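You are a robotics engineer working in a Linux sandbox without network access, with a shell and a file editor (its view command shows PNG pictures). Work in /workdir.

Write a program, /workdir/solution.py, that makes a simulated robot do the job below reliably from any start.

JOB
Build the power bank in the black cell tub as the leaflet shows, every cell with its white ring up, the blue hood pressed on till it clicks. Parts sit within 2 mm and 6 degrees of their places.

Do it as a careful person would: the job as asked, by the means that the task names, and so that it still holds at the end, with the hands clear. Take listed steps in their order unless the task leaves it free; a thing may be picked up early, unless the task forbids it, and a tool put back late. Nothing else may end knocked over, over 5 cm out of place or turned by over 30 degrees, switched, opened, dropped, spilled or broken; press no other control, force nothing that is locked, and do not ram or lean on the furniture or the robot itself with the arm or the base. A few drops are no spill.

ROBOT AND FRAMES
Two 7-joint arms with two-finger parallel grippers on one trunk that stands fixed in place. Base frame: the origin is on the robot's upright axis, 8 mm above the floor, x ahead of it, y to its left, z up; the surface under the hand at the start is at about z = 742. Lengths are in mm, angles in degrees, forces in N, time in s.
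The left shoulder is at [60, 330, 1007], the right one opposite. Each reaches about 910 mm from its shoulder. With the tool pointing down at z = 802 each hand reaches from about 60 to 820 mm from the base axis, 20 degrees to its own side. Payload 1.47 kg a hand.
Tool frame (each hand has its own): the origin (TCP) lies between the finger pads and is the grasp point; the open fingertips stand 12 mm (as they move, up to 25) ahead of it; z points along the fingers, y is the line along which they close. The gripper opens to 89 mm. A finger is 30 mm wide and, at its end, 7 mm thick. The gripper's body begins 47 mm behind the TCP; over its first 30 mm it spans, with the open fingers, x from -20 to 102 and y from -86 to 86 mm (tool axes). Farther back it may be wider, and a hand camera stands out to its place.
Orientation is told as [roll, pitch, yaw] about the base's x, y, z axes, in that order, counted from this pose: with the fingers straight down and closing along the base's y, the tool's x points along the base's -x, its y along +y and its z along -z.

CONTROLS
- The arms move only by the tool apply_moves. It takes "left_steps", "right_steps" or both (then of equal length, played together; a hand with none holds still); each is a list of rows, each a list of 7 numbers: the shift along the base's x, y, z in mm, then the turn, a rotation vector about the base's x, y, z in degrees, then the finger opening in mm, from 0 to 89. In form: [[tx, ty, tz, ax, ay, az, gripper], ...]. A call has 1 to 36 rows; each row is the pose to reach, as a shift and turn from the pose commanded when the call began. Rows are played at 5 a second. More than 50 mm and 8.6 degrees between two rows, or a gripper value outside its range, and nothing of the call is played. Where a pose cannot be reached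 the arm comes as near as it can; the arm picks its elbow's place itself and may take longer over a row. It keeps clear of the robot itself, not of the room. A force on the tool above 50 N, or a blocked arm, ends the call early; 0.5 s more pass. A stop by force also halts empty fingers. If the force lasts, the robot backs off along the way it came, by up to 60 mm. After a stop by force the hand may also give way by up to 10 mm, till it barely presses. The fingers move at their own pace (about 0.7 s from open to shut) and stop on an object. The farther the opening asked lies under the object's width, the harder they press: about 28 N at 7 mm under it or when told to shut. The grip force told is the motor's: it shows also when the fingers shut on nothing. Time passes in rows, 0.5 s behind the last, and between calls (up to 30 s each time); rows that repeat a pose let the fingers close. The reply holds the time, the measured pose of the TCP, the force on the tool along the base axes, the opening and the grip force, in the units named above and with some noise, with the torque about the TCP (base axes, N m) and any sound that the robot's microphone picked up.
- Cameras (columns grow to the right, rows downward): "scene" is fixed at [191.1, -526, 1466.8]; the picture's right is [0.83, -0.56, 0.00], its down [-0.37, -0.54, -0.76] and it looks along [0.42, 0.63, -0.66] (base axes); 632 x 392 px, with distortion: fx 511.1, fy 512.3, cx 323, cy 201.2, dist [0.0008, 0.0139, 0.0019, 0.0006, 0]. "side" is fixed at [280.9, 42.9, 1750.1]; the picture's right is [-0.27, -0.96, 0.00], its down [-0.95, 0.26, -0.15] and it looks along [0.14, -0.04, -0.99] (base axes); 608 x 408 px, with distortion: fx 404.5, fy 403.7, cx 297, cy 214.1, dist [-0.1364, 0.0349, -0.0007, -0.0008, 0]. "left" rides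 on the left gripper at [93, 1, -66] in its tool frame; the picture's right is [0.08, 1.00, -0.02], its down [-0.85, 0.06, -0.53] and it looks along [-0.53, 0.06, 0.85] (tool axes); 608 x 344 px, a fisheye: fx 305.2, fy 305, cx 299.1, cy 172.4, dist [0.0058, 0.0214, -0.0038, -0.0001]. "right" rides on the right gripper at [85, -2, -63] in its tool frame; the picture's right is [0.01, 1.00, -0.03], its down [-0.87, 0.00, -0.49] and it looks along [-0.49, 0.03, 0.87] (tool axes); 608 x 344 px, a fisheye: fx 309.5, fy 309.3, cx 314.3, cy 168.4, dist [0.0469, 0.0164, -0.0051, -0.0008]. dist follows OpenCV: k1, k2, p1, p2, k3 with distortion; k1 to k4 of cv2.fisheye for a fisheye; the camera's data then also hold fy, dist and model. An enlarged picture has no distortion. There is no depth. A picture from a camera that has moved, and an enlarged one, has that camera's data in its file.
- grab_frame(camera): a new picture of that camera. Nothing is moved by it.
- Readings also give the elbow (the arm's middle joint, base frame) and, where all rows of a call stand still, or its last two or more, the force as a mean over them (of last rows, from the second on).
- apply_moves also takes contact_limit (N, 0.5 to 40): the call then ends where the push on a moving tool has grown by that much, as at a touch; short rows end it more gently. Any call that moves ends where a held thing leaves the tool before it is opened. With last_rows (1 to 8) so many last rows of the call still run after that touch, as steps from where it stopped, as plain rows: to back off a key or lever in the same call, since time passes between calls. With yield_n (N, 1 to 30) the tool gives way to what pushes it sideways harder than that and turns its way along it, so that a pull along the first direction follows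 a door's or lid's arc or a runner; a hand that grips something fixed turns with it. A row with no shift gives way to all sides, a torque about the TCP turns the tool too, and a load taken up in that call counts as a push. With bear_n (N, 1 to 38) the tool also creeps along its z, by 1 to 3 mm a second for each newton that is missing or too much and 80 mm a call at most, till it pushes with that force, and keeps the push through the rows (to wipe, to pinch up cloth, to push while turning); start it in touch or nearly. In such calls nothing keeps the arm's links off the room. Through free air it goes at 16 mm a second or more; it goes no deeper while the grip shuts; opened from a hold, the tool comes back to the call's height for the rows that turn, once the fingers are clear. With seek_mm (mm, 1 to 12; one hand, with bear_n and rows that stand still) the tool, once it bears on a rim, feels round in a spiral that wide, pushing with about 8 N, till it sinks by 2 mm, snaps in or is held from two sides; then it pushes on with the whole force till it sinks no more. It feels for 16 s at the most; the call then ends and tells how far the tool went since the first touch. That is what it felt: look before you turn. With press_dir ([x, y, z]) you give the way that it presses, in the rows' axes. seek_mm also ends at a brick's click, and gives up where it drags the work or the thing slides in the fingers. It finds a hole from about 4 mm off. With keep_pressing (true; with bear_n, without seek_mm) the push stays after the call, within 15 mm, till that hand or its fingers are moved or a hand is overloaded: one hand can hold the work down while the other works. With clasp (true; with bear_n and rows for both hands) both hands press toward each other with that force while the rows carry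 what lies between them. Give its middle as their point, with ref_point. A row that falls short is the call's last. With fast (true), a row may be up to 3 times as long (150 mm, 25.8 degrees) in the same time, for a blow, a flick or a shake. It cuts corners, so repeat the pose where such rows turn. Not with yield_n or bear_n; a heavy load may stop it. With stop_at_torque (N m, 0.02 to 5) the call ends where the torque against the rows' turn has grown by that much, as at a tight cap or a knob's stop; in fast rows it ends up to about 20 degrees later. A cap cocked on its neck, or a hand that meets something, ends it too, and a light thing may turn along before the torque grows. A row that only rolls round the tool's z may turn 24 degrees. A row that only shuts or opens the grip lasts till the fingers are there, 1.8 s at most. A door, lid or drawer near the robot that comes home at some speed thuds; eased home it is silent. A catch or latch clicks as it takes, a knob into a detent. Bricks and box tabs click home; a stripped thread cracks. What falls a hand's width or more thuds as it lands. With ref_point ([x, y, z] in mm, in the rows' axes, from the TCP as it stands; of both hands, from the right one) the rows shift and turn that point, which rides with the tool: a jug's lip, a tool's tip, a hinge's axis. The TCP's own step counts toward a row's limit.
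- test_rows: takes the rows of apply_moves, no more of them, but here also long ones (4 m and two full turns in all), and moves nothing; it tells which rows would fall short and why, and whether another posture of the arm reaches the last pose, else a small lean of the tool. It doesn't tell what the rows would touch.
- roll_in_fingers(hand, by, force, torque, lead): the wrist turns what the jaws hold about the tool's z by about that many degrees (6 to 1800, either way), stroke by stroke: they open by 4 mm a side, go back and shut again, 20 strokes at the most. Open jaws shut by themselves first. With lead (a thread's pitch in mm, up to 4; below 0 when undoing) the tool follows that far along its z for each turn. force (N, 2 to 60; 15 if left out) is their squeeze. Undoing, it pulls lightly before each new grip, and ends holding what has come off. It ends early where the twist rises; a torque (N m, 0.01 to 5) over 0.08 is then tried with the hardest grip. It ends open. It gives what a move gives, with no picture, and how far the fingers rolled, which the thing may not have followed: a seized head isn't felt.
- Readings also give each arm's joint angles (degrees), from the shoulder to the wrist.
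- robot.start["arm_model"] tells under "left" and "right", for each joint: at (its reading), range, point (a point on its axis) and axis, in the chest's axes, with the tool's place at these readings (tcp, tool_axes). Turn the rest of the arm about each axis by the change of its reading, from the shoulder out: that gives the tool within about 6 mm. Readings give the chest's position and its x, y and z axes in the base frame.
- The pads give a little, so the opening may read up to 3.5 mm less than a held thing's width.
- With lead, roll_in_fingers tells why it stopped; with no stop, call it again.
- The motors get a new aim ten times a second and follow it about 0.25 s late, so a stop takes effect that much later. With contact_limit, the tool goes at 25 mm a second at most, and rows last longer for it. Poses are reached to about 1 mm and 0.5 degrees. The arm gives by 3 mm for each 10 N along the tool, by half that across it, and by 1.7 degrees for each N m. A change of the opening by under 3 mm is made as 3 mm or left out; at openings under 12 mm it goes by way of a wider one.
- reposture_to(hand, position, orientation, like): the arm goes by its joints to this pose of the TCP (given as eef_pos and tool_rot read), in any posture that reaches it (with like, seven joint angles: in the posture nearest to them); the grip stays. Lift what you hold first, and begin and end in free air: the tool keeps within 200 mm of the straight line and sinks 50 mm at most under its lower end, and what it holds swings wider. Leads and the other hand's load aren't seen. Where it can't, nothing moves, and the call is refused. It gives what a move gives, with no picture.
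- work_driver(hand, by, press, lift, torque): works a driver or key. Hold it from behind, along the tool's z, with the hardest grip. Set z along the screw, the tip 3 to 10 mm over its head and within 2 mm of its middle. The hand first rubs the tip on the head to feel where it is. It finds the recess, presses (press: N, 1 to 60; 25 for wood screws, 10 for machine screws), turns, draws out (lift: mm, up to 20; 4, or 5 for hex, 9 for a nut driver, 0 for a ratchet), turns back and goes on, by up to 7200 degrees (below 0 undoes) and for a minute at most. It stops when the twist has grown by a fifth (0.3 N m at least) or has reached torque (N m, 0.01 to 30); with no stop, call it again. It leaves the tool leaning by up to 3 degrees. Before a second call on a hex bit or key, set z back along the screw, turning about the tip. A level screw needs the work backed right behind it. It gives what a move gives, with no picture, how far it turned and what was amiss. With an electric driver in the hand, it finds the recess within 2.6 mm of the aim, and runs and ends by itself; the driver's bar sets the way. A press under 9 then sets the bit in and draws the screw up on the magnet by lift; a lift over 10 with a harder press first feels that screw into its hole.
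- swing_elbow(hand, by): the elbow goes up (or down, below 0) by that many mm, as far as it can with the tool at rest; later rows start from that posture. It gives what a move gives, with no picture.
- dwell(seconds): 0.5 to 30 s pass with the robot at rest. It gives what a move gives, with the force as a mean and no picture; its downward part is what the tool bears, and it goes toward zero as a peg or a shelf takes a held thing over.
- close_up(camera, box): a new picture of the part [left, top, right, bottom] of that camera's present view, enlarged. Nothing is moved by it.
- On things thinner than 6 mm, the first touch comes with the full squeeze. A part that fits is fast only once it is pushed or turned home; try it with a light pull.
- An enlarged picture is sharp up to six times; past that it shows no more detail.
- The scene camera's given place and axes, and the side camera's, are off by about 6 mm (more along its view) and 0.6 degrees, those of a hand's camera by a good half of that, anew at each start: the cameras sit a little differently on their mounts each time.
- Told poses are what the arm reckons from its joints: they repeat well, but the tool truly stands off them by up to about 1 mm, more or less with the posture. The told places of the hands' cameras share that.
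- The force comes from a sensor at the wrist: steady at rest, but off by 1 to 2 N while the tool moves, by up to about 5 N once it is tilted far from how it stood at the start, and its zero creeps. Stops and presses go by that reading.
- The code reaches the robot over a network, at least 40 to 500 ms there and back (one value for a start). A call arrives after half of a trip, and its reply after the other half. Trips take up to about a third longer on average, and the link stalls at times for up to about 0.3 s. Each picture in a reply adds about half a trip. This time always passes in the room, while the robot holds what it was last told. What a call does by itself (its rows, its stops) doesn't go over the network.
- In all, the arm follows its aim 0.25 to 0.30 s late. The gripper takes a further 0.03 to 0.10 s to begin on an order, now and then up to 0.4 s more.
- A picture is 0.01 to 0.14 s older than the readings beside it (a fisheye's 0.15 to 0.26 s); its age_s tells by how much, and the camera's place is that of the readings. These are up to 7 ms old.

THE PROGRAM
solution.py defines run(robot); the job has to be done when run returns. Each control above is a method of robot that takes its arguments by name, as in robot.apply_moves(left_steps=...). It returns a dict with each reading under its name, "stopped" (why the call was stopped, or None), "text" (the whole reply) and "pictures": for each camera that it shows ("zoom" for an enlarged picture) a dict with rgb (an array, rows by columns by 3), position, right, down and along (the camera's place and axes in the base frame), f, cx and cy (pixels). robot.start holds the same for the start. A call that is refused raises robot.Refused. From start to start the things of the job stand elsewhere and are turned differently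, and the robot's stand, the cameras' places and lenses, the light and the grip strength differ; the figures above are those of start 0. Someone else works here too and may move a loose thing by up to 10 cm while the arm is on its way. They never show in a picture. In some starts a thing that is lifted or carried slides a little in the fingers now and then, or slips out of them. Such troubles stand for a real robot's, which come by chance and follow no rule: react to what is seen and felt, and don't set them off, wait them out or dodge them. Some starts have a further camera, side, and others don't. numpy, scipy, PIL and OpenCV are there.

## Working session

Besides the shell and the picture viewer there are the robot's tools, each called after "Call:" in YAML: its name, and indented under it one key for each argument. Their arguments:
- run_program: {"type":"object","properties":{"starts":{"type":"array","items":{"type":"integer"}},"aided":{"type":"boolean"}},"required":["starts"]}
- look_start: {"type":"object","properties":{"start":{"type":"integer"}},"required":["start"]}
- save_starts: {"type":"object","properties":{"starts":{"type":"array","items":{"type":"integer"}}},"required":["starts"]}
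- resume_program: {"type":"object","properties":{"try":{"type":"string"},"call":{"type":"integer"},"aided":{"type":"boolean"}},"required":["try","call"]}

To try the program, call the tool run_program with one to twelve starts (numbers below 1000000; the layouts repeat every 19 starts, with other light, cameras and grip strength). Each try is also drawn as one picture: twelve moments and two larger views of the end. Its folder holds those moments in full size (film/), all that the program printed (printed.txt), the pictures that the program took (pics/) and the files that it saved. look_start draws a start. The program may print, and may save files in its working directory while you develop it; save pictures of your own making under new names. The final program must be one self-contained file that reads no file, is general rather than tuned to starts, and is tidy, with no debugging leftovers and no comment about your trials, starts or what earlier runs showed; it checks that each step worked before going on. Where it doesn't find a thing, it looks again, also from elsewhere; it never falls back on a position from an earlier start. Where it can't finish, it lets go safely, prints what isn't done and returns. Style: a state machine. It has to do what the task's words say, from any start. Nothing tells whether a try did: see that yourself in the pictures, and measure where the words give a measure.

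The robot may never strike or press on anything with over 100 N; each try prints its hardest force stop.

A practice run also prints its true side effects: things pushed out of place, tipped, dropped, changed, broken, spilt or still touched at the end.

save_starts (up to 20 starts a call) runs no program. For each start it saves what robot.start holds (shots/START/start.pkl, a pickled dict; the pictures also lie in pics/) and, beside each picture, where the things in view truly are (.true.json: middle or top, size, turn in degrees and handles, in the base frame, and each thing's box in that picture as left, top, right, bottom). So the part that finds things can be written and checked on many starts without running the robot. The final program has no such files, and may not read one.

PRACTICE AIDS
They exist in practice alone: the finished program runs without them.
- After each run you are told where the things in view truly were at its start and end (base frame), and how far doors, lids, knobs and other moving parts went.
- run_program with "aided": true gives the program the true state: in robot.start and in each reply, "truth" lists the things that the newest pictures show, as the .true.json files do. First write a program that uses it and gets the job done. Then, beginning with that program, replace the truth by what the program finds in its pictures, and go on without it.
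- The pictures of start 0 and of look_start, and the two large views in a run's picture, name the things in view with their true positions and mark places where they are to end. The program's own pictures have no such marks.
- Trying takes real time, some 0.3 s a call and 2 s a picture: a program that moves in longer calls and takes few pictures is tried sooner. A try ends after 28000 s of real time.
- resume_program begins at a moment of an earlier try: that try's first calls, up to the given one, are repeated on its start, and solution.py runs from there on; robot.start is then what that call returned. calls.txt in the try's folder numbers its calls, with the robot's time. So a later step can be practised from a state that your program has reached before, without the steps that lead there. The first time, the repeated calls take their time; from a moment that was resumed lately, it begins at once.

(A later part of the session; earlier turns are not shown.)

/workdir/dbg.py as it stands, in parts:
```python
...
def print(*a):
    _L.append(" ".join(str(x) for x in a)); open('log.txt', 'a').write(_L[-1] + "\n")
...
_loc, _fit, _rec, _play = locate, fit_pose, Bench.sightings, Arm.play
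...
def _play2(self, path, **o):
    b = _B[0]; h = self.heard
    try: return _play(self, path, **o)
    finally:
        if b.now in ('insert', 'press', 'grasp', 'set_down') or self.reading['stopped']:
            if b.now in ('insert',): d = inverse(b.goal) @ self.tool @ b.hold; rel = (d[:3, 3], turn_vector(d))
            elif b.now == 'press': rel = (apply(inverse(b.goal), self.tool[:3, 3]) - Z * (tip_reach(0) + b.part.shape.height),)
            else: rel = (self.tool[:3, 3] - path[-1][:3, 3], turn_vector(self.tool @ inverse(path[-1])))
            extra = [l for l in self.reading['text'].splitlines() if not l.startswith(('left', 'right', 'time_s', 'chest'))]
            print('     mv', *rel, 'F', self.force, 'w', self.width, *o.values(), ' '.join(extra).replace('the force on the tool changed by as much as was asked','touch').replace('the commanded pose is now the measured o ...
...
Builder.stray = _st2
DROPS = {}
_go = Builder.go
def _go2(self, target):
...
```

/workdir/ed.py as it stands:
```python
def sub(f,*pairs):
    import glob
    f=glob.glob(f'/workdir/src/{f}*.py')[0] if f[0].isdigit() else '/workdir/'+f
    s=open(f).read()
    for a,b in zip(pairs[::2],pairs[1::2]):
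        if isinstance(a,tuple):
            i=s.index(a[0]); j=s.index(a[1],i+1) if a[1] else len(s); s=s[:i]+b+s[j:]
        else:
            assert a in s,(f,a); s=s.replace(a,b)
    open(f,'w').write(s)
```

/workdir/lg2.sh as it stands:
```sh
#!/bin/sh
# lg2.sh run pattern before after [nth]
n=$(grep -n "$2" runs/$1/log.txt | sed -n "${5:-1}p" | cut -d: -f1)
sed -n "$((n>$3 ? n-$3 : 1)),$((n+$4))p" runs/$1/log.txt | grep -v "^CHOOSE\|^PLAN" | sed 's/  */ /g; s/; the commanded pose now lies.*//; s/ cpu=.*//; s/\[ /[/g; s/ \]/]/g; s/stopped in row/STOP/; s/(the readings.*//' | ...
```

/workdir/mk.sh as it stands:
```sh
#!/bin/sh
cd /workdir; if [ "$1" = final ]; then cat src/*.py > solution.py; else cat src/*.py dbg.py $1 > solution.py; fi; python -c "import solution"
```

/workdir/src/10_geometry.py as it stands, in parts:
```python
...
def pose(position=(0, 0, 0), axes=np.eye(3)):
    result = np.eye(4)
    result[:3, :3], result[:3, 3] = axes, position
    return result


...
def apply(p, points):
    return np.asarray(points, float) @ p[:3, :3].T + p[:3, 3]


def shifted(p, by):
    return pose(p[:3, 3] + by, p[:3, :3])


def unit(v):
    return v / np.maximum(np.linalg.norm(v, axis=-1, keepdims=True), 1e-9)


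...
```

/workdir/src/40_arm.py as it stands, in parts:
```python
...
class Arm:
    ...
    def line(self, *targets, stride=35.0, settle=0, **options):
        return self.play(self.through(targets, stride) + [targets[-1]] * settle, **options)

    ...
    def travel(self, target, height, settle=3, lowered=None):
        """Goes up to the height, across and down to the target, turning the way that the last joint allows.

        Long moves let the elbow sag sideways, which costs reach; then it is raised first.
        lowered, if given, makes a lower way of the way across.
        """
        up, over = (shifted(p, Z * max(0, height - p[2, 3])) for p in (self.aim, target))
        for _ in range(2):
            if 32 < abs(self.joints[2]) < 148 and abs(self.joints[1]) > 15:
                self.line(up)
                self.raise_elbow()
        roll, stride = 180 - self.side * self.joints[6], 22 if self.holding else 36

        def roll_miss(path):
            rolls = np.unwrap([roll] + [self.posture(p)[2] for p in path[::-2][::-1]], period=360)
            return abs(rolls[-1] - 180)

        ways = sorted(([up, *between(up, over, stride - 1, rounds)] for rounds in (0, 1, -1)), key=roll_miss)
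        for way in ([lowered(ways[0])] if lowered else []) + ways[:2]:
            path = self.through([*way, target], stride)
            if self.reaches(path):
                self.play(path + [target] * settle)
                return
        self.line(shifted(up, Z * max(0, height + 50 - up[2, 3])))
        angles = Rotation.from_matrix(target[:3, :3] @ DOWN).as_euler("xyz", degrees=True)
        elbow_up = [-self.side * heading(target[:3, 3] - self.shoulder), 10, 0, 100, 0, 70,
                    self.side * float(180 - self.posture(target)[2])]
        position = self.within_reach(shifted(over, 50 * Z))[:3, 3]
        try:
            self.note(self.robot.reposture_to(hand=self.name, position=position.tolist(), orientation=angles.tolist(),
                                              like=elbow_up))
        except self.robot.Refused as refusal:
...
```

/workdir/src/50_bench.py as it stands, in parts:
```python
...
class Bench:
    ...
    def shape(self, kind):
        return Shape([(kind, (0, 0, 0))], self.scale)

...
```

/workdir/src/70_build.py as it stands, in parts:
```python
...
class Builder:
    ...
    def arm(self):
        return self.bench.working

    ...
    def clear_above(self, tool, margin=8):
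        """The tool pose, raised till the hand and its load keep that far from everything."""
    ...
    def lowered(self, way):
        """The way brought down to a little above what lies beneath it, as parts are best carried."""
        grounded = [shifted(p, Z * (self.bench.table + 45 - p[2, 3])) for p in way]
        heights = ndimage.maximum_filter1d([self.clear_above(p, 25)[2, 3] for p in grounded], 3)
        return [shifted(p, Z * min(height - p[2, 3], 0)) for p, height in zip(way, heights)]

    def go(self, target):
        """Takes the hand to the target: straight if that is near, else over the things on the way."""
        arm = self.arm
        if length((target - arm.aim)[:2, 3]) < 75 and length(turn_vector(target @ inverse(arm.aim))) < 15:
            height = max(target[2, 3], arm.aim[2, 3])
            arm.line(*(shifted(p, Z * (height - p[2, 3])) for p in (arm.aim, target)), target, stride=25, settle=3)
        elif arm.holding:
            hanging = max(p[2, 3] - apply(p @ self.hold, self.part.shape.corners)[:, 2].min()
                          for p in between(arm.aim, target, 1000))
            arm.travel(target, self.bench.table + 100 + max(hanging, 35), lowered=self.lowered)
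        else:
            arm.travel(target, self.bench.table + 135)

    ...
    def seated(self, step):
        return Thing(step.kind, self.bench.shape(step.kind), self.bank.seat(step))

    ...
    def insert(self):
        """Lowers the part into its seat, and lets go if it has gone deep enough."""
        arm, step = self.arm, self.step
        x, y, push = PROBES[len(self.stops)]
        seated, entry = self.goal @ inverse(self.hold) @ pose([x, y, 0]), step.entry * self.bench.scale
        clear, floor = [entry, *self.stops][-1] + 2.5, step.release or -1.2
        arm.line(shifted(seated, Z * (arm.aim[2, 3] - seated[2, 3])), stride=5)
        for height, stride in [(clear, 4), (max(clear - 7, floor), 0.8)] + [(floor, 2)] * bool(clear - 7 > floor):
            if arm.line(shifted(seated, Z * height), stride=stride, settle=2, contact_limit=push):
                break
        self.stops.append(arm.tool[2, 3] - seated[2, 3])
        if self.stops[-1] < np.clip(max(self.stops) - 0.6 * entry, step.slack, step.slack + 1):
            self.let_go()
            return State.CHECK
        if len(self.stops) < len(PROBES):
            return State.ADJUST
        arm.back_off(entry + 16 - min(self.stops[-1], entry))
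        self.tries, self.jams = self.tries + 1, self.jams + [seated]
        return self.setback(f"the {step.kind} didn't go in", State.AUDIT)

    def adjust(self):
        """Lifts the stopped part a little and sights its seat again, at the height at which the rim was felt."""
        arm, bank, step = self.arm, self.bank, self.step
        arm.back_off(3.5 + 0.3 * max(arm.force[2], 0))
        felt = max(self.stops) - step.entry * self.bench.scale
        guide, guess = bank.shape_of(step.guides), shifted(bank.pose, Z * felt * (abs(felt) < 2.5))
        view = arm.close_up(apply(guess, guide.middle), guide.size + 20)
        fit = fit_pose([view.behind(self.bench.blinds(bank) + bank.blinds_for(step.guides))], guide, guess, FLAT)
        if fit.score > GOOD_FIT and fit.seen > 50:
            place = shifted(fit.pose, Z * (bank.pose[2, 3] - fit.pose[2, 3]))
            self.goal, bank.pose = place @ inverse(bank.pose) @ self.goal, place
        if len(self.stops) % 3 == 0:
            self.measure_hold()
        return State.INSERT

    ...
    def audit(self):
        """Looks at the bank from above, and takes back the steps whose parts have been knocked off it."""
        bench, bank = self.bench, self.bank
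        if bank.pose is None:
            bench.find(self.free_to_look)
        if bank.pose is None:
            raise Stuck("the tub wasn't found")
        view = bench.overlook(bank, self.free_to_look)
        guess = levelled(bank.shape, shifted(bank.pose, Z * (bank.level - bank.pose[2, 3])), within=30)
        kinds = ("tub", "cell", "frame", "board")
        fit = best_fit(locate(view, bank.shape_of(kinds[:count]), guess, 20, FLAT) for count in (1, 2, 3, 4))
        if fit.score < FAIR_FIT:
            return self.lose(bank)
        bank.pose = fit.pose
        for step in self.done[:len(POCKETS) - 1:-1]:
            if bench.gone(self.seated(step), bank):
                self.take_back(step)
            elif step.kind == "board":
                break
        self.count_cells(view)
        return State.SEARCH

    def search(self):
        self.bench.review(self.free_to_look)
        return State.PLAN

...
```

```bash
cd /workdir && python - <<'E'
from ed import sub
sub('10','''def unit(v):''','''def at_height(p, z):
    return pose([*p[:2, 3], z], p[:3, :3])


def unit(v):''')
sub('40','(shifted(p, Z * max(0, height - p[2, 3])) for p in (self.aim, target))','(at_height(p, max(height, p[2, 3])) for p in (self.aim, target))',
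'self.line(shifted(up, Z * max(0, height + 50 - up[2, 3])))','self.line(at_height(up, max(height + 50, up[2, 3])))')
sub('70','''        grounded = [shifted(p, Z * (self.bench.table + 45 - p[2, 3])) for p in way]
        heights = ndimage.maximum_filter1d([self.clear_above(p, 25)[2, 3] for p in grounded], 3)
        return [shifted(p, Z * min(height - p[2, 3], 0)) for p, height in zip(way, heights)]
''','''        heights = [self.clear_above(at_height(p, self.bench.table + 45), 25)[2, 3] for p in way]
        return [at_height(p, min(z, p[2, 3])) for p, z in zip(way, ndimage.maximum_filter1d(heights, 3))]
''','arm.line(*(shifted(p, Z * (height - p[2, 3])) for p in (arm.aim, target)), target, stride=25, settle=3)','arm.line(at_height(arm.aim, height), at_height(target, height), target, stride=25, settle=3)',
'shifted(seated, Z * (arm.aim[2, 3] - seated[2, 3]))','at_height(seated, arm.aim[2, 3])',
'shifted(fit.pose, Z * (bank.pose[2, 3] - fit.pose[2, 3]))','at_height(fit.pose, bank.pose[2, 3])',
'shifted(bank.pose, Z * (bank.level - bank.pose[2, 3]))','at_height(bank.pose, bank.level)')
s=open('dbg.py').read()
s=s.replace("DROPS = {}\n","""_low = Builder.lowered
def _low2(self, way):
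    t = time.process_time(); r = _low(self, way)
    print('  CARRY %.1fs' % (time.process_time() - t), *['%.0f' % (apply(p @ self.hold, self.part.shape.corners)[:, 2].min() - self.bench.table) for p in r]); return r
Builder.lowered = _low2
DROPS = {}
""").replace("    try: return _play(self, path, **o)\n","    try: return _play(self, path, **o)\n    except Slipped:\n        P = self.tool @ b.hold; print('  SLIPAT', apply(P, b.part.shape.middle).round(), 'foot %.0f' % (apply(P, b.part.shape.corners)[:, 2].min() - b.bench.table)); raise\n")
open('dbg.py','w').write(s)
E
./mk.sh
```

```text
(no output)
```

Call:
run_program:
  starts: [66,47,52,94,41,42]
  aided: true

```text
start 66: the program ran to its end; ended at 946 s after 579 calls; force stops 0; side effects: none; picture: runs/037_start66/film.png
truly, at the start (base frame, mm): black cell tub middle [333.0, -244.0, 768.0], turned -135.0 degrees; green round cell middle [522.0, 32.0, 791.0], turned 163.0 degrees; green round cell middle [535.0, -11.0, 791.0], turned 63.0 degrees; green round cell middle [565.0, 46.0, 791.0], turned 173.0 degrees; green round cell middle [579.0, 3.0, 791.0], turned -139.0 degrees; green round cell middle [608.0, 60.0, 791.0], turned 18.0 degrees; green round cell middle [622.0, 17.0, 791.0], turned 172.0 degrees; white contact frame middle [452.0, -236.0, 765.0], turned -90.0 degrees; power board middle [504.0, -261.0, 774.0], turned -100.0 degrees; charge gauge middle [556.0, -247.0, 772.0], turned -100.0 degrees; orange push button middle [548.0, -295.0, 774.0], turned 47.0 degrees; blue hood middle [514.0, -101.0, 777.0], turned -139.0 degrees; grey cell rack middle [572.0, 24.0, 764.0], turned -72.0 degrees; grey board rest middle [499.0, -260.0, 761.0], turned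 -100.0 degrees; leaflet middle [784.0, -122.0, 884.0], turned -94.0 degrees
truly, at the end (base frame, mm): black cell tub middle [338.0, -244.0, 768.0], turned -135.0 degrees; green round cell middle [331.0, -237.0, 788.0], turned 125.0 degrees; green round cell middle [317.0, -251.0, 788.0], turned 55.0 degrees; green round cell middle [331.0, -264.0, 788.0], turned 122.0 degrees; green round cell middle [345.0, -223.0, 788.0], turned 111.0 degrees; green round cell middle [358.0, -237.0, 788.0], turned 16.0 degrees; green round cell middle [344.0, -250.0, 788.0], turned -168.0 degrees; white contact frame middle [338.0, -244.0, 818.0], turned -135.0 degrees; power board middle [338.0, -244.0, 826.0], turned 45.0 degrees; charge gauge middle [337.0, -256.0, 826.0], turned -135.0 degrees; orange push button middle [354.0, -238.0, 828.0], turned 179.0 degrees; blue hood middle [338.0, -244.0, 797.0], turned 45.0 degrees
Setback: the cell slipped out of the fingers
The power bank is built.

start 47: the program ran to its end; ended at 765 s after 500 calls; force stops 0; side effects: none; picture: runs/037_start47/film.png
truly, at the start (base frame, mm): black cell tub middle [333.0, -244.0, 768.0], turned -135.0 degrees; green round cell middle [522.0, 32.0, 791.0], turned 163.0 degrees; green round cell middle [535.0, -11.0, 791.0], turned 63.0 degrees; green round cell middle [565.0, 46.0, 791.0], turned 173.0 degrees; green round cell middle [579.0, 3.0, 791.0], turned -139.0 degrees; green round cell middle [608.0, 60.0, 791.0], turned 18.0 degrees; green round cell middle [622.0, 17.0, 791.0], turned 172.0 degrees; white contact frame middle [452.0, -236.0, 765.0], turned -90.0 degrees; power board middle [504.0, -261.0, 774.0], turned -100.0 degrees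; charge gauge middle [556.0, -247.0, 772.0], turned -100.0 degrees; orange push button middle [548.0, -295.0, 774.0], turned 47.0 degrees; blue hood middle [514.0, -101.0, 777.0], turned -139.0 degrees; grey board rest middle [499.0, -260.0, 761.0], turned -100.0 degrees; grey cell rack middle [572.0, 24.0, 764.0], turned -72.0 degrees; leaflet middle [784.0, -122.0, 884.0], turned -94.0 degrees
truly, at the end (base frame, mm): black cell tub middle [333.0, -246.0, 768.0], turned -134.0 degrees; green round cell middle [326.0, -239.0, 788.0], turned 125.0 degrees; green round cell middle [312.0, -253.0, 788.0], turned 58.0 degrees; green round cell middle [326.0, -266.0, 788.0], turned 122.0 degrees; green round cell middle [339.0, -225.0, 788.0], turned -151.0 degrees; green round cell middle [353.0, -239.0, 788.0], turned 11.0 degrees; green round cell middle [339.0, -252.0, 788.0], turned -167.0 degrees; white contact frame middle [333.0, -246.0, 818.0], turned -134.0 degrees; power board middle [333.0, -245.0, 826.0], turned 46.0 degrees; charge gauge middle [332.0, -258.0, 826.0], turned -134.0 degrees; orange push button middle [348.0, -239.0, 828.0], turned 180.0 degrees; blue hood middle [333.0, -246.0, 797.0], turned 46.0 degrees
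Setback: the hood isn't where it was
The power bank is built.

start 52: the program ran to its end; ended at 840 s after 566 calls; force stops 0; side effects: none; picture: runs/037_start52/film.png
truly, at the start (base frame, mm): black cell tub middle [484.0, -5.0, 774.0], turned 17.0 degrees; green round cell middle [346.0, 128.0, 797.0], turned -152.0 degrees; green round cell middle [342.0, 81.0, 797.0], turned 153.0 degrees; green round cell middle [392.0, 125.0, 797.0], turned -157.0 degrees; green round cell middle [389.0, 78.0, 797.0], turned 119.0 degrees; green round cell middle [439.0, 121.0, 797.0], turned 161.0 degrees; green round cell middle [415.0, 60.0, 797.0], turned 1.0 degrees; white contact frame middle [411.0, -246.0, 770.0], turned -59.0 degrees; power board middle [458.0, -208.0, 778.0], turned 128.0 degrees; charge gauge middle [481.0, -155.0, 776.0], turned -43.0 degrees; orange push button middle [518.0, -190.0, 778.0], turned 15.0 degrees; blue hood middle [325.0, -39.0, 783.0], turned -18.0 degrees; grey board rest middle [459.0, -214.0, 766.0], turned -43.0 degrees; leaflet middle [739.0, -139.0, 889.0], turned -81.0 degrees; grey cell rack middle [391.0, 101.0, 769.0], turned -94.0 degrees
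truly, at the end (base frame, mm): black cell tub middle [485.0, -7.0, 774.0], turned 17.0 degrees; green round cell middle [507.0, -10.0, 794.0], turned 73.0 degrees; green round cell middle [489.0, -16.0, 794.0], turned -22.0 degrees; green round cell middle [469.0, -22.0, 794.0], turned 129.0 degrees; green round cell middle [483.0, 3.0, 794.0], turned -36.0 degrees; green round cell middle [502.0, 9.0, 794.0], turned 97.0 degrees; green round cell middle [464.0, -3.0, 794.0], turned -39.0 degrees; white contact frame middle [486.0, -7.0, 825.0], turned 17.0 degrees; power board middle [485.0, -7.0, 833.0], turned 17.0 degrees; charge gauge middle [478.0, -18.0, 833.0], turned 17.0 degrees; orange push button middle [502.0, -9.0, 835.0], turned 95.0 degrees; blue hood middle [485.0, -7.0, 803.0], turned 17.0 degrees
Setback: the frame isn't where it was
The power bank is built.

start 94: the program ran to its end; ended at 1216 s after 795 calls; force stops 0; side effects: none; picture: runs/037_start94/film.png
truly, at the start (base frame, mm): black cell tub middle [651.0, 132.0, 756.0], turned -61.0 degrees; green round cell middle [375.0, 93.0, 778.0], turned -105.0 degrees; green round cell middle [406.0, 60.0, 778.0], turned -55.0 degrees; green round cell middle [408.0, 123.0, 778.0], turned -106.0 degrees; green round cell middle [438.0, 91.0, 778.0], turned -62.0 degrees; green round cell middle [436.0, 130.0, 778.0], turned -134.0 degrees; green round cell middle [470.0, 121.0, 778.0], turned 179.0 degrees; white contact frame middle [401.0, -197.0, 753.0], turned -99.0 degrees; power board middle [455.0, -183.0, 761.0], turned 80.0 degrees; charge gauge middle [511.0, -140.0, 759.0], turned -81.0 degrees; orange push button middle [518.0, -187.0,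 762.0], turned -105.0 degrees; blue hood middle [666.0, 13.0, 765.0], turned -115.0 degrees; grey board rest middle [455.0, -172.0, 749.0], turned -81.0 degrees; grey cell rack middle [423.0, 107.0, 751.0], turned -47.0 degrees
truly, at the end (base frame, mm): black cell tub middle [653.0, 132.0, 756.0], turned -62.0 degrees; green round cell middle [652.0, 153.0, 775.0], turned 39.0 degrees; green round cell middle [661.0, 136.0, 775.0], turned 42.0 degrees; green round cell middle [670.0, 120.0, 775.0], turned -120.0 degrees; green round cell middle [635.0, 144.0, 775.0], turned -27.0 degrees; green round cell middle [644.0, 127.0, 775.0], turned 172.0 degrees; green round cell middle [653.0, 111.0, 775.0], turned -162.0 degrees; white contact frame middle [653.0, 132.0, 805.0], turned -62.0 degrees; power board middle [653.0, 132.0, 813.0], turned 118.0 degrees; charge gauge middle [664.0, 127.0, 812.0], turned -62.0 degrees; orange push button middle [652.0, 147.0, 814.0], turned -173.0 degrees; blue hood middle [653.0, 132.0, 784.0], turned 118.0 degrees
Setback: the cell slipped out of the fingers
Setback: the fingers met something on their way to the cell
Setback: the fingers met something on their way to the cell
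Setback: the cell slipped out of the fingers
Setback: the cell slipped out of the fingers
The power bank is built.

start 41: the program ran to its end; ended at 877 s after 522 calls; force stops 0; side effects: none; picture: runs/037_start41/film.png
truly, at the start (base frame, mm): black cell tub middle [575.0, -55.0, 757.0], turned 81.0 degrees; green round cell middle [358.0, 124.0, 779.0], turned 77.0 degrees; green round cell middle [358.0, 78.0, 779.0], turned -110.0 degrees; green round cell middle [403.0, 124.0, 779.0], turned -80.0 degrees; green round cell middle [404.0, 78.0, 779.0], turned 122.0 degrees; green round cell middle [429.0, 139.0, 779.0], turned 102.0 degrees; green round cell middle [449.0, 79.0, 779.0], turned 176.0 degrees; white contact frame middle [368.0, -152.0, 753.0], turned 60.0 degrees; power board middle [413.0, -194.0, 761.0], turned 151.0 degrees; charge gauge middle [469.0, -213.0, 759.0], turned -133.0 degrees; orange push button middle [434.0, -251.0, 761.0], turned -45.0 degrees; blue hood middle [625.0, 87.0, 766.0], turned 10.0 degrees; grey board rest middle [409.0, -190.0, 749.0], turned -133.0 degrees; grey cell rack middle [403.0, 101.0, 752.0], turned -90.0 degrees; leaflet middle [762.0, -135.0, 872.0], turned -98.0 degrees
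truly, at the end (base frame, mm): black cell tub middle [580.0, -55.0, 757.0], turned 81.0 degrees; green round cell middle [592.0, -38.0, 777.0], turned -1.0 degrees; green round cell middle [589.0, -57.0, 777.0], turned 156.0 degrees; green round cell middle [586.0, -76.0, 777.0], turned -88.0 degrees; green round cell middle [570.0, -54.0, 777.0], turned 24.0 degrees; green round cell middle [573.0, -35.0, 777.0], turned 72.0 degrees; green round cell middle [567.0, -73.0, 777.0], turned 160.0 degrees; white contact frame middle [579.0, -55.0, 807.0], turned 81.0 degrees; power board middle [580.0, -55.0, 815.0], turned 81.0 degrees; charge gauge middle [586.0, -66.0, 815.0], turned -99.0 degrees; orange push button middle [589.0, -41.0, 817.0], turned -55.0 degrees; blue hood middle [580.0, -55.0, 786.0], turned 81.0 degrees; grey parts rest middle [523.0, -704.0, 749.0], turned -65.0 degrees
The power bank is built.

start 42: the program ran to its end; ended at 1560 s after 893 calls; force stops 0; side effects: none; picture: runs/037_start42/film.png
truly, at the start (base frame, mm): black cell tub middle [467.0, 130.0, 774.0], turned 158.0 degrees; green round cell middle [625.0, 99.0, 798.0], turned 140.0 degrees; green round cell middle [613.0, 51.0, 798.0], turned -107.0 degrees; green round cell middle [672.0, 87.0, 798.0], turned -163.0 degrees; green round cell middle [660.0, 39.0, 798.0], turned 33.0 degrees; green round cell middle [720.0, 75.0, 798.0], turned -162.0 degrees; green round cell middle [708.0, 27.0, 798.0], turned -32.0 degrees; white contact frame middle [403.0, -127.0, 769.0], turned 92.0 degrees; power board middle [459.0, -148.0, 777.0], turned 85.0 degrees; charge gauge middle [507.0, -118.0, 775.0], turned -91.0 degrees; orange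 push button middle [506.0, -166.0, 777.0], turned 65.0 degrees; blue hood middle [654.0, -63.0, 784.0], turned 110.0 degrees; grey board rest middle [452.0, -140.0, 765.0], turned -91.0 degrees; grey cell rack middle [666.0, 63.0, 769.0], turned -104.0 degrees; leaflet middle [867.0, -115.0, 898.0], turned -101.0 degrees
truly, at the end (base frame, mm): black cell tub middle [468.0, 129.0, 774.0], turned 158.0 degrees; green round cell middle [483.0, 111.0, 795.0], turned -148.0 degrees; green round cell middle [464.0, 119.0, 795.0], turned 29.0 degrees; green round cell middle [444.0, 127.0, 795.0], turned -143.0 degrees; green round cell middle [491.0, 131.0, 795.0], turned 103.0 degrees; green round cell middle [472.0, 138.0, 795.0], turned 126.0 degrees; green round cell middle [452.0, 146.0, 795.0], turned 107.0 degrees; white contact frame middle [468.0, 128.0, 828.0], turned -22.0 degrees; power board middle [468.0, 128.0, 837.0], turned 158.0 degrees; charge gauge middle [480.0, 132.0, 837.0], turned 158.0 degrees; orange push button middle [455.0, 141.0, 839.0], turned 13.0 degrees; blue hood middle [468.0, 129.0, 805.0], turned 158.0 degrees
Setback: the cell slipped out of the fingers
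Setback: the cell slipped out of the fingers
Setback: the cell slipped out of the fingers
Setback: the cell slipped out of the fingers
Setback: the cell slipped out of the fingers
Setback: the frame slipped out of the fingers
Setback: the hood lies another way round
The power bank is built.
```

```bash
cd /workdir && grep CARRY runs/037_start47/log.txt | cut -c1-130; for r in 66 94 42; do echo == $r; grep -A60 SLIPAT runs/037_start$r/log.txt | grep "SLIPAT\|EXAMINED" | sed 's/  */ /g' | cut -c1-120; done; W=170 ./lg2.sh 037_start94 'Setback: the fingers met' 14 26;  W=170 ./lg2.sh 037_start52 'Setback' 10 14
```

```text
  CARRY 0.3s 95 95 71 71 75 75 75 75 27 27 27 55 55 55 55 55 55
  CARRY 0.2s 47 47 47 47 31 27 27 27 27 27 27 27 27 35 43 43 43
  CARRY 0.3s 95 95 75 75 75 75 75 75 75 75 27 27 27 55 55 55 55
  CARRY 0.3s 46 46 46 46 74 74 74 74 74 74 26 26 26 26 34 90 90 90 90 90
  CARRY 0.4s 95 95 47 47 75 75 75 75 75 75 75 71 27 27 27 91 91 91 91 91
  CARRY 0.3s 46 46 46 46 46 74 74 74 74 74 74 74 74 26 26 26 90 90 94 94
  CARRY 0.1s 46 90 90 90 90 90 90 90 90
  CARRY 0.3s 39 39 39 39 39 39 39 39 39 95 95 95 95 95 95 95 95 95 95 95 95
  CARRY 0.2s 37 37 37 37 37 37 45 97 101 105 105 105 105 105
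  CARRY 0.1s 37 37 37 37 37 37 37 37 37 37 37 37 33 33 33 33 33 37 37
  CARRY 0.1s 33 34 35 32 31 30 30 31 28 27 27 27 29 32 31
  CARRY 0.6s 27 27 27 27 27 27 27 31 31 31 95 95 107 107 107 107 107 107 107 107 107 107 107 107 107 107 107 107
== 66
 SLIPAT [ 417. -109. 839.] foot 54
 EXAMINED [ 450.11 -137.64 762.71] axis [ 0.38 -0.93 -0. ] true-est [-0.1 -0.4 0.3] tilt 90
 EXAMINED [ 390.06 -119.92 784.57] axis [0. 0. 1.] true-est [-0.1 -0.1 0.4] tilt 0
== 94
 SLIPAT [478. 123. 863.] foot 92
 EXAMINED [441.36 124.23 776.7 ] axis [-0. 0. 1.] true-est [ 0.6 -0.2 1.3] tilt 0
 EXAMINED [441.82 124.25 777.01] axis [0. 0. 1.] true-est [ 0.2 -0.2 1. ] tilt 0
 EXAMINED [441.67 124.4 776.74] axis [-0. -0. 1.] true-est [ 0.3 -0.4 1.3] tilt 0
 SLIPAT [374. 93. 803.] foot 31
 EXAMINED [375.09 93.14 776.28] axis [-0. -0. 1.] true-est [-0.1 -0.1 1.7] tilt 0
 SLIPAT [597. 127. 860.] foot 88
 EXAMINED [584.73 124.58 769.83] axis [-0. 0. 1.] true-est [ 0.3 -0.6 2.2] tilt 0
 EXAMINED [ 401.18 -196.79 752.66] axis [-0. -0. 1.] true-est [-0.2 -0.2 0.3] tilt 0
== 42
 SLIPAT [518. 63. 858.] foot 66
 EXAMINED [529. 62.78 793.19] axis [ 0. -0. 1.] true-est [-0. 0.2 -1.2] tilt 0
 SLIPAT [530. 63. 818.] foot 26
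 EXAMINED [528.77 62.93 792.57] axis [-0. 0. 1.] true-est [ 0.2 0.1 -0.6] tilt 0
 SLIPAT [673. 87. 824.] foot 32
 EXAMINED [672.21 87.1 798.92] axis [ 0. -0. 1.] true-est [-0.2 -0.1 -0.9] tilt 0
 SLIPAT [574. 84. 840.] foot 48
 EXAMINED [510.57 109.1 768.84] axis [-0.51 -0.86 -0. ] true-est [-0.6 -0.1 -0.8] tilt 90
 EXAMINED [478.47 1.28 768.79] axis [-0.5 -0.86 0. ] true-est [-0.5 -0.3 0.2] tilt 90
 SLIPAT [462. 54. 819.] foot 27
 EXAMINED [467.15 44.2 792.63] axis [ 0. -0. 1.] true-est [-0.2 -0.2 -0.6] tilt 0
 SLIPAT [416. -79. 812.] foot 48
 EXAMINED [ 406.74 -112.71 769.85] axis [-0. -0. 1.] true-est [-0.7 -0.3 -0.9] tilt 0
 hyp 0.93 326 [441. 124. 777.] [0. -0. 1.]
 hyp 0.92 325 [441. 124. 777.] [0. -0. 1.]
 hyp 0.68 290 [441. 124. 777.] [0. 0. -1.]
 hyp 0.26 321 [422. 138. 754.] [0.83 -0.56 0.]
 EXAMINED [441.36 124.23 776.7] axis [-0. 0. 1.] true-est [0.6 -0.2 1.3] tilt 0
 left w17 final True [441. 124. 820.] lean [-0. -0.] yaw -92 strain 0.1 [642. 127. 832.] lean [-0. 0.] yaw 178 strain 0.0
APPROACH cell left t=276
 v44 loc 0.97 148 [0.79 -0.17 0.73] [-0.07 -0.03 -4.22]
 v45 loc 0.80 171 [-0.19 -0.45 -0.67] [-0.02 -0.02 1.17]
 joint 0.87 [442.09 123.99 747.35] axis [-0. 0. 1.] yaw 83.65
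GRASP cell left t=287
 mv [0.04 -0.04 0.46] [0.1 -0.1 0.01] F [0.1 -0.5 -0.2] w 28.4 
 mv [0.94 -0.64 4.56] [0.1 -0. 0.01] F [0.1 -0.5 0.6] w 28.4 4 STOP 6 (left hand): touch
Setback: the fingers met something on their way to the cell
RECOVER cell left t=291
EXAMINE cell left t=295
 v46 exa 0.93 326
 v47 exa 0.93 326
 hyp 0.93 326 [442. 124. 777.] [-0. -0. 1.]
 hyp 0.92 326 [442. 124. 777.] [-0. -0. 1.]
 hyp 0.68 290 [442. 124. 777.] [0. 0. -1.]
 hyp 0.28 308 [433. 144. 756.] [-0.44 0.9 -0.]
 EXAMINED [441.82 124.25 777.01] axis [0. 0. 1.] true-est [0.2 -0.2 1.] tilt 0
 left w17 final True [442. 124. 820.] lean [-0. 0.] yaw 179 strain 0.1 [642. 127. 832.] lean [-0. 0.] yaw 178 strain 0.0
APPROACH cell left t=307
 v48 loc 0.99 149 [-0.18 -0.13 0.28] [-0.04 -0.01 3.4]
 v49 loc 0.78 171 [-0.19 0.05 -0.47] [-0.02 0.02 -0.3]
 joint 0.87 [441.54 124.14 746.96] axis [-0. 0. 1.] yaw 3.62
GRASP cell left t=316
 mv [-0.04 -0.27 0.06] [0. 0.1 0.13] F [0.3 -0.5 0.2] w 28.1 
 mv [0.26 -0.17 4.96] [0. 0.1 0.13] F [0. -0.5 0.8] w 27.7 4 STOP 5 (left hand): touch
Setback: the fingers met something on their way to the cell
RECOVER cell left t=320
EXAMINE cell left t=325
 v50 exa 0.90 326
 v51 exa 0.90 326
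 hyp 0.90 326 [442. 124. 777.] [-0. -0. 1.]
EXAMINE frame right t=442
 v95 exa 0.53 230
 v96 exa 0.53 230
 hyp 0.71 65 [480. -8. 774.] [-0.42 -0.34 -0.84]
 hyp 0.53 230 [488. -17. 778.] [-0.19 0.61 0.77]
 EXAMINED [488.07 -16.73 777.96] axis [-0.19 0.61 0.77] true-est [-77.1 -229.3 -8.] tilt 0
 right w63 rough final False [489. -17. 808.] lean [-0. 0.] yaw -75 strain 0.0 [561. -109. 786.] lean [38. 12.] yaw -75 strain 0.0
APPROACH frame right t=449
 v97 loc 0.12 17 [-0.51 1.52 -0.25] [-0. -0. -0.24]
Setback: the frame isn't where it was
AUDIT frame right t=465
 done [0, 1, 2, 3, 4, 5] lost ['frame']
SEARCH frame right t=468
 v98 rec frame[412. 108.] 0.35 308
 v99 rec frame[370. 110.] 0.37 328
 v100 rec frame[624. -22.] 0.49 203
 v101 rec frame[505. -210.] 0.26 295
 v102 rec frame[406. -234.] 0.88 302
 done [0, 1, 2, 3, 4, 5] lost []
EXAMINE frame right t=474
 v103 exa 0.95 599
 v104 exa 0.95 599
 hyp 0.95 599 [411. -247. 770.] [-0.01 -0.01 1.]
```

```bash
cd /workdir && sed -n 1,22p runs/037_start52/log.txt | cut -c1-150; python - <<'E'
import cv2, numpy as np
ims=[cv2.resize(cv2.imread(f'runs/037_start94/v{n:03d}.jpg'),(450,450)) for n in (44,45,48,49)]+[cv2.resize(cv2.imread(f'runs/037_start52/v{n:03d}.jpg'),(450,450)) for n in (2,3)]
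cv2.imwrite('/tmp/m.png', np.vstack([np.hstack(ims[:3]),np.hstack(ims[3:])]))
E
grep " final " runs/037_start94/log.txt | head -8 | cut -c1-100
```

```text
SURVEY   t=0 cpu=0 
   v0 ight 1.00 59 [ 0.08 -0.25 -0.06] [-0.01  0.   -0.1 ]
     mv [-0.12  0.01  2.8 ] [-0.  -0.2  0. ] F [-0.1 -0.1  0.8] w 0.0 3 stopped in row 15 (left hand): touch; the commanded pose now lies on the row's
   v1 ight 1.00 54 [ 0.31 -0.26  0.26] [ 0.01  0.   -0.89]
     mv [0.28 0.29 4.14] [ 0.2 -0.1 -0.1] F [ 0.  -0.3  0.2] w 0.0 3 stopped in row 13 (right hand): touch; the commanded pose now lies on the row's l
   v2 rec hood[327. -35.] 1.00 168
   v3 rec tub[485.  -5.] 0.58 463
   v4 rec tub[370. 102.] 0.19 366
   v5 rec tub[418. 114.] 0.17 303
   v6 rec tub[267. -31.] 0.01 331
   v7 rec tub[194. 115.] 0.00 0
   v8 rec frame[430. 105.] 0.37 248
   v9 rec frame[370. 103.] 0.27 278
   v10 rec frame[466.  -7.] 0.59 294
   v11 rec frame[492.   2.] 0.57 294
   v12 rec frame[365.  52.] 0.57 300
   v13 rec board[ 461. -205.] 0.96 450
   v14 rec button[ 520. -192.] 0.99 77
   v15 rec gauge[ 483. -156.] 1.00 405
   v16 rec tub[ 527. -142.] 0.12 433
   v17 rec tub[ 542. -199.] 0.16 448
   v18 rec tub[ 444. -253.] 0.10 430
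   left w17  final True [471. 121. 821.] lean [ 0. -0.] yaw 180 strain 0.1 [651. 110. 832.] lean [-0
   left w17  final True [437. 130. 821.] lean [ 0. -0.] yaw 180 strain 0.1 [642. 127. 832.] lean [-0
   left w17  final True [441. 124. 820.] lean [-0. -0.] yaw -92 strain 0.1 [642. 127. 832.] lean [-0
   left w17  final True [442. 124. 820.] lean [-0.  0.] yaw 179 strain 0.1 [642. 127. 832.] lean [-0
   right w17 rough final False [442. 124. 816.] lean [-0.  0.] yaw -150 strain 0.0 [510. -15. 811.] 
   left w17  final True [510. -15. 816.] lean [-0.  0.] yaw -117 strain 0.0 [642. 127. 832.] lean [-
   left w17  final True [439.  91. 821.] lean [ 0. -0.] yaw 180 strain 0.1 [633. 144. 831.] lean [-0
   left w17  final True [408. 123. 821.] lean [ 0. -0.] yaw -150 strain 0.1 [667. 119. 831.] lean [0
```

View /tmp/m.png

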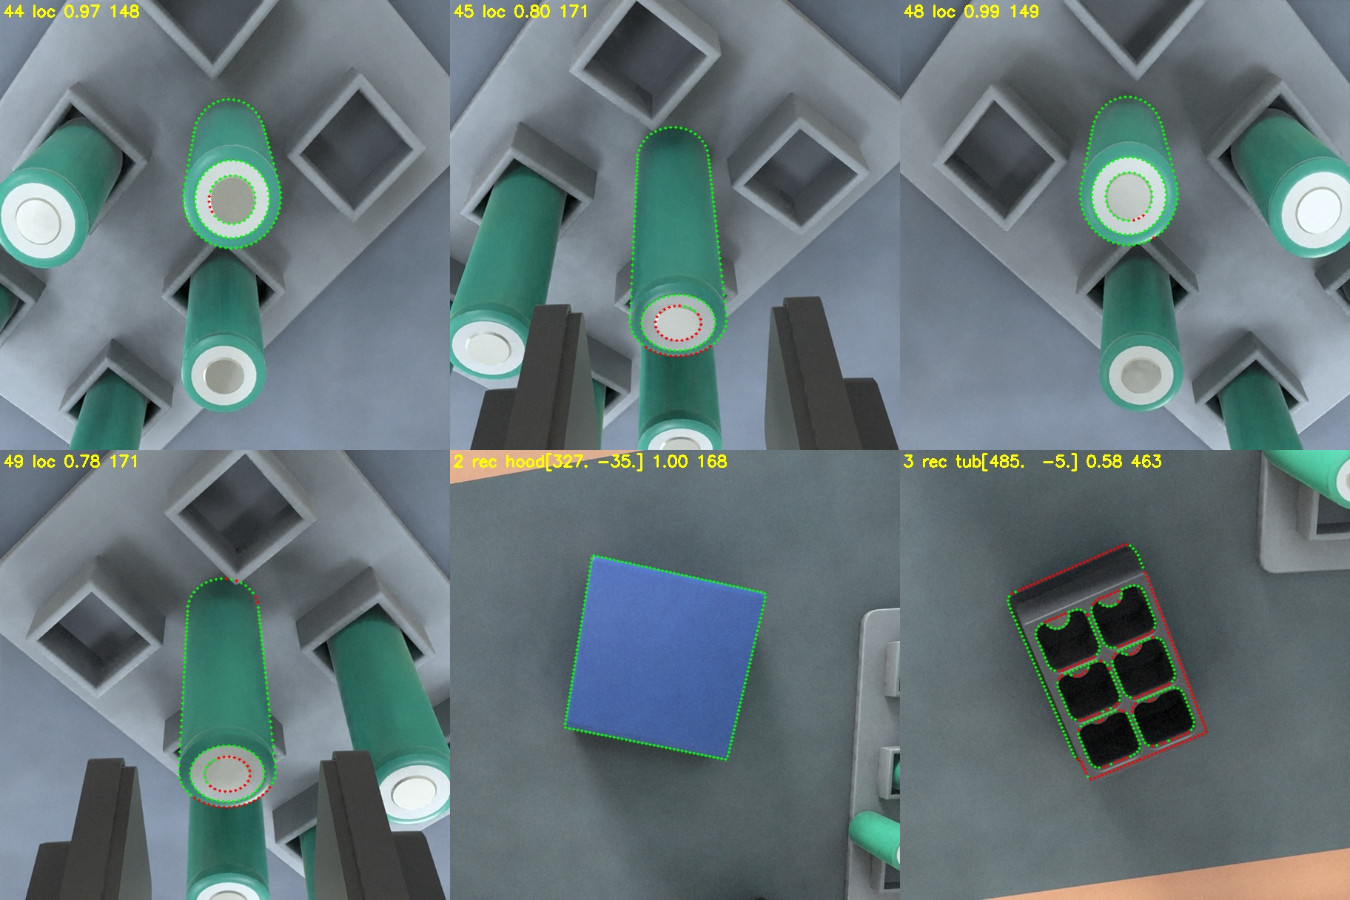

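```bash
cd /workdir && sed -n 22,48p runs/037_start52/log.txt | cut -c1-150; for d in runs/03[67]_*; do echo $d $(awk '/^INSERT button/{f=1} /^CHECK button/{f=0} f' $d/log.txt | grep " mv" | tail -3 | head -2 | sed 's/  */ /g; s/stopped.*//; s/ mv \(\[[^]]*\]\) \[[^]]*\]/\1/') $(grep "RESULT button" $d/log.txt | cut -d']' -f1) $(grep -c "^INSERT button" $d/log.txt); done | cut -c6-190
```

```text
   v18 rec tub[ 444. -253.] 0.10 430
   v19 rec tub[ 189. -110.] 0.00 0
   v20 rec tub[416.  94.] 0.14 409
   v21 rec tub[481.  -2.] 0.66 460
   v22 rec tub[481.  -2.] 0.53 508
   v23 rec tub[481.  -2.] 0.17 510
   v24 rec tub[ 460. -196.] 0.33 493
   v25 rec tub[ 460. -196.] 0.24 508
   v26 rec tub[ 460. -196.] 0.18 493
   v27 rec tub[ 530. -145.] 0.12 478
   v28 rec tub[ 530. -145.] 0.16 484
   v29 rec tub[ 530. -145.] 0.17 483
   v30 rec tub[ 544. -197.] 0.17 470
   v31 rec tub[ 544. -197.] 0.15 484
   v32 rec tub[ 544. -197.] 0.16 484
   v33 rec tub[401.  92.] 0.18 428
   v34 rec tub[401.  92.] 0.18 505
   v35 rec tub[401.  92.] 0.19 572
   v36 rec tub[485.  -5.] 0.64 451
   v37 rec tub[485.  -5.] 0.51 505
   v38 rec tub[485.  -5.] 0.28 517
   v39 rec tub[ 458. -211.] 0.21 449
   v40 rec tub[ 458. -211.] 0.19 527
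   v41 rec tub[ 458. -211.] 0.18 531
   v42 rec tub[ 545. -210.] 0.15 465
   v43 rec tub[ 545. -210.] 0.14 476
   v44 rec tub[ 545. -210.] 0.14 484
036_start66 0
036_start76 [-0.26 0.28 0.47] F [ 0.3 0.6 -0.2] w 11.0 4 [-0.25 0.21 0.57] F [ 0.4 0.5 -0.3] w 14.8 RESULT button [ 0.25 -0.18 -0.27 1
036_start77 [-0.22 0.18 0.8 ] F [ 0.2 0.4 -0.4] w 10.8 4 [-0.26 0.18 0.88] F [ 0.2 0.4 -0.5] w 14.8 RESULT button [-0.17 -0.82 -0.67 1
036_start79 [-0.14 -0.07 1.08] F [-0.1 -0.3 -0.2] w 10.4 4 [-0.13 -0.17 1.08] F [-0.2 0.1 -0.3] w 14.4 RESULT button [-0.2 -0.71 0.19 1
036_start83 [0.05 0.68 0.81] F [ 0.3 -0.3 0.2] w 10.6 4 [ 0.1 -0.2 0.78] F [ 0.3 -0.2 0.3] w 14.9 RESULT button [ 0.72 -1.04 0.79 1
036_start88 [0.14 0.19 0.53] F [-0.4 -0.1 -0.4] w 9.9 4 [0.09 0.1 0.63] F [-0.4 -0.1 -0.4] w 14.0 RESULT button [-1.69 -0.82 -0.14 1
036_start89 [-0.2 -0.03 0.5 ] F [ 0.1 -0.2 -0.5] w 10.0 4 [-0.13 -0.1 0.6 ] F [-0.1 -0.2 -0.6] w 14.5 RESULT button [ 1.22 -0.7 -0.22 1
036_start94 [0.02 0.47 1.08] F [ 0.2 -0.2 -0.2] w 9.9 4 [-0.07 0.51 1.18] F [ 0.1 -0.2 -0.1] w 13.9 RESULT button [ 0.41 -0.82 0.56 1
037_start41 [-0.8 -0.65 1.42] F [-0.2 -0.5 1.4] w 10.4 4 [-0.07 -0.49 -0.06] F [ 0.2 -0.7 -0.6] w 14.0 RESULT button [ 0.38 -0.32 0.42 1
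037_start42 [0.1 0.25 0.69] F [ 0.7 -0.9 0.2] w 11.2 4 [0.13 0.28 0.68] F [ 0.9 -0.7 0.4] w 15.2 RESULT button [-0.43 -0.43 0.17 1
037_start47 [ 0.66 -0.22 0.85] F [-0.3 0.4 0.3] w 10.5 4 [ 0.59 -0.29 0.95] F [-0.3 0.4 0.3] w 14.1 RESULT button [-1.14 -1.07 -0.64 1
037_start52 [0.09 0.57 0.35] F [-0.2 -0.4 0.1] w 10.3 4 [0.09 0.57 0.35] F [-0.3 -0.4 0.1] w 14.7 RESULT button [-0.92 -0.23 0.1 1
037_start66 [0.13 0.36 0.8 ] F [-0.2 0.1 0.1] w 10.4 4 [0.17 0.26 0.78] F [-0.2 0.1 0.1] w 14.0 RESULT button [ 0.47 -0.14 -0.35 1
037_start94 [-0.01 0.13 0.76] F [ 0. 0.1 -0.7] w 9.9 4 [0.08 0.08 0.86] F [ 0.2 -0.1 -0.5] w 13.9 RESULT button [ 0.68 -0.45 -0.67 1
```

```bash
cd /workdir && cat > a.py <<'E'
import glob,re
for d in sorted(glob.glob('runs/*/log.txt')):
    if int(d[5:8])<33: continue
    L=open(d).read().split('\n  scale')[0].splitlines()
    o=[]
    for l in L:
        m=re.search(r'recL? (\w+)\[.*\] ([\d.]+)',l)
        if m and m[1] in ('tub','frame'): o.append(m[1][0]+m[2][1:] if m[2][0]=='0' else m[1][0]+'1')
    print(d[6:-8].replace('_start','/'),*o,end=' | ')
E
python a.py
```

```text
33/38 t.17 t.92 t.16 t.10 t.05 f.99 t.95 | 33/39 t.70 t.13 t.24 t.11 t.16 f.81 | 33/40 t.96 f.81 | 33/41 t.94 f.33 f.36 f.77 | 33/42 t.92 f.00 f.43 f.65 | 33/43 t.97 f1 | 33/44 t.78 f.73 | 33/45 t.21 t.15 t.66 t.16 t.08 f.26 f.76 | 33/46 t.62 t.19 t.00 t.17 t.14 f.14 f.31 f.96 | 33/47 t.15 t.81 f.78 | 33/48 t.84 f.86 | 33/49 t.79 f.25 f.94 | 34/50 t.87 f.45 f.35 f.24 f.26 f.77 | 34/51 t.83 f.23 f.98 | 34/52 t.76 f.40 f.28 f.38 f.92 | 34/53 t.28 t.80 f.77 | 34/54 t.91 f.04 f.36 f.34 f.01 f.27 f.79 | 34/55 t1 f.28 f.32 f.43 f.87 | 34/56 t.82 t.14 t.08 t.06 t.26 f.74 t.98 | 35/57 t1 f.30 f.85 | 35/59 t.82 t.11 t.15 t.17 t.13 f.00 f.37 f.27 f1 t.13 t.77 | 35/61 t.81 f.25 f.88 | 35/63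 t.28 t.10 t.69 t.11 t.07 f.72 f.22 f.27 f.32 f.32 | 35/66 t.83 f.77 | 35/70 t.87 f.79 | 36/66 t.83 f.77 | 36/76 t.97 t.19 t.11 t.10 t.17 f.99 t1 | 36/77 t.66 t.24 t.18 t.11 t.26 f.84 | 36/79 t.29 t.92 f.32 f.87 | 36/83 t.85 f.81 | 36/88 t.87 f.39 f1 | 36/89 t.68 t.86 t.08 t.19 t.12 f.29 f.87 | 36/94 t1 f.18 f.31 f.29 f.17 f.36 f.23 f.85 | 37/41 t.94 f.35 f.33 f.79 | 37/42 t.93 f.03 f.40 f.66 | 37/47 t.16 t.81 f.76 | 37/52 t.58 t.19 t.17 t.01 t.00 f.37 f.27 f.59 f.57 f.57 t.12 t.16 t.10 t.00 t.14 t.66 t.53 t.17 t.33 t.24 t.18 t.12 t.16 t.17 t.17 t.15 t.16 t.18 t.18 t.19 t.64 t.51 t.28 t.21 t.19 t.18 t.15 t.14 t.14 t.10 t.11 t.11 t.15 t.13 t.16 t.79 | 37/66 t.82 f.77 | 37/94 t1 f.17 f.26 f.29 f.23 f.36 f.22 f.69 f.28 f.22 f.43 | 
```

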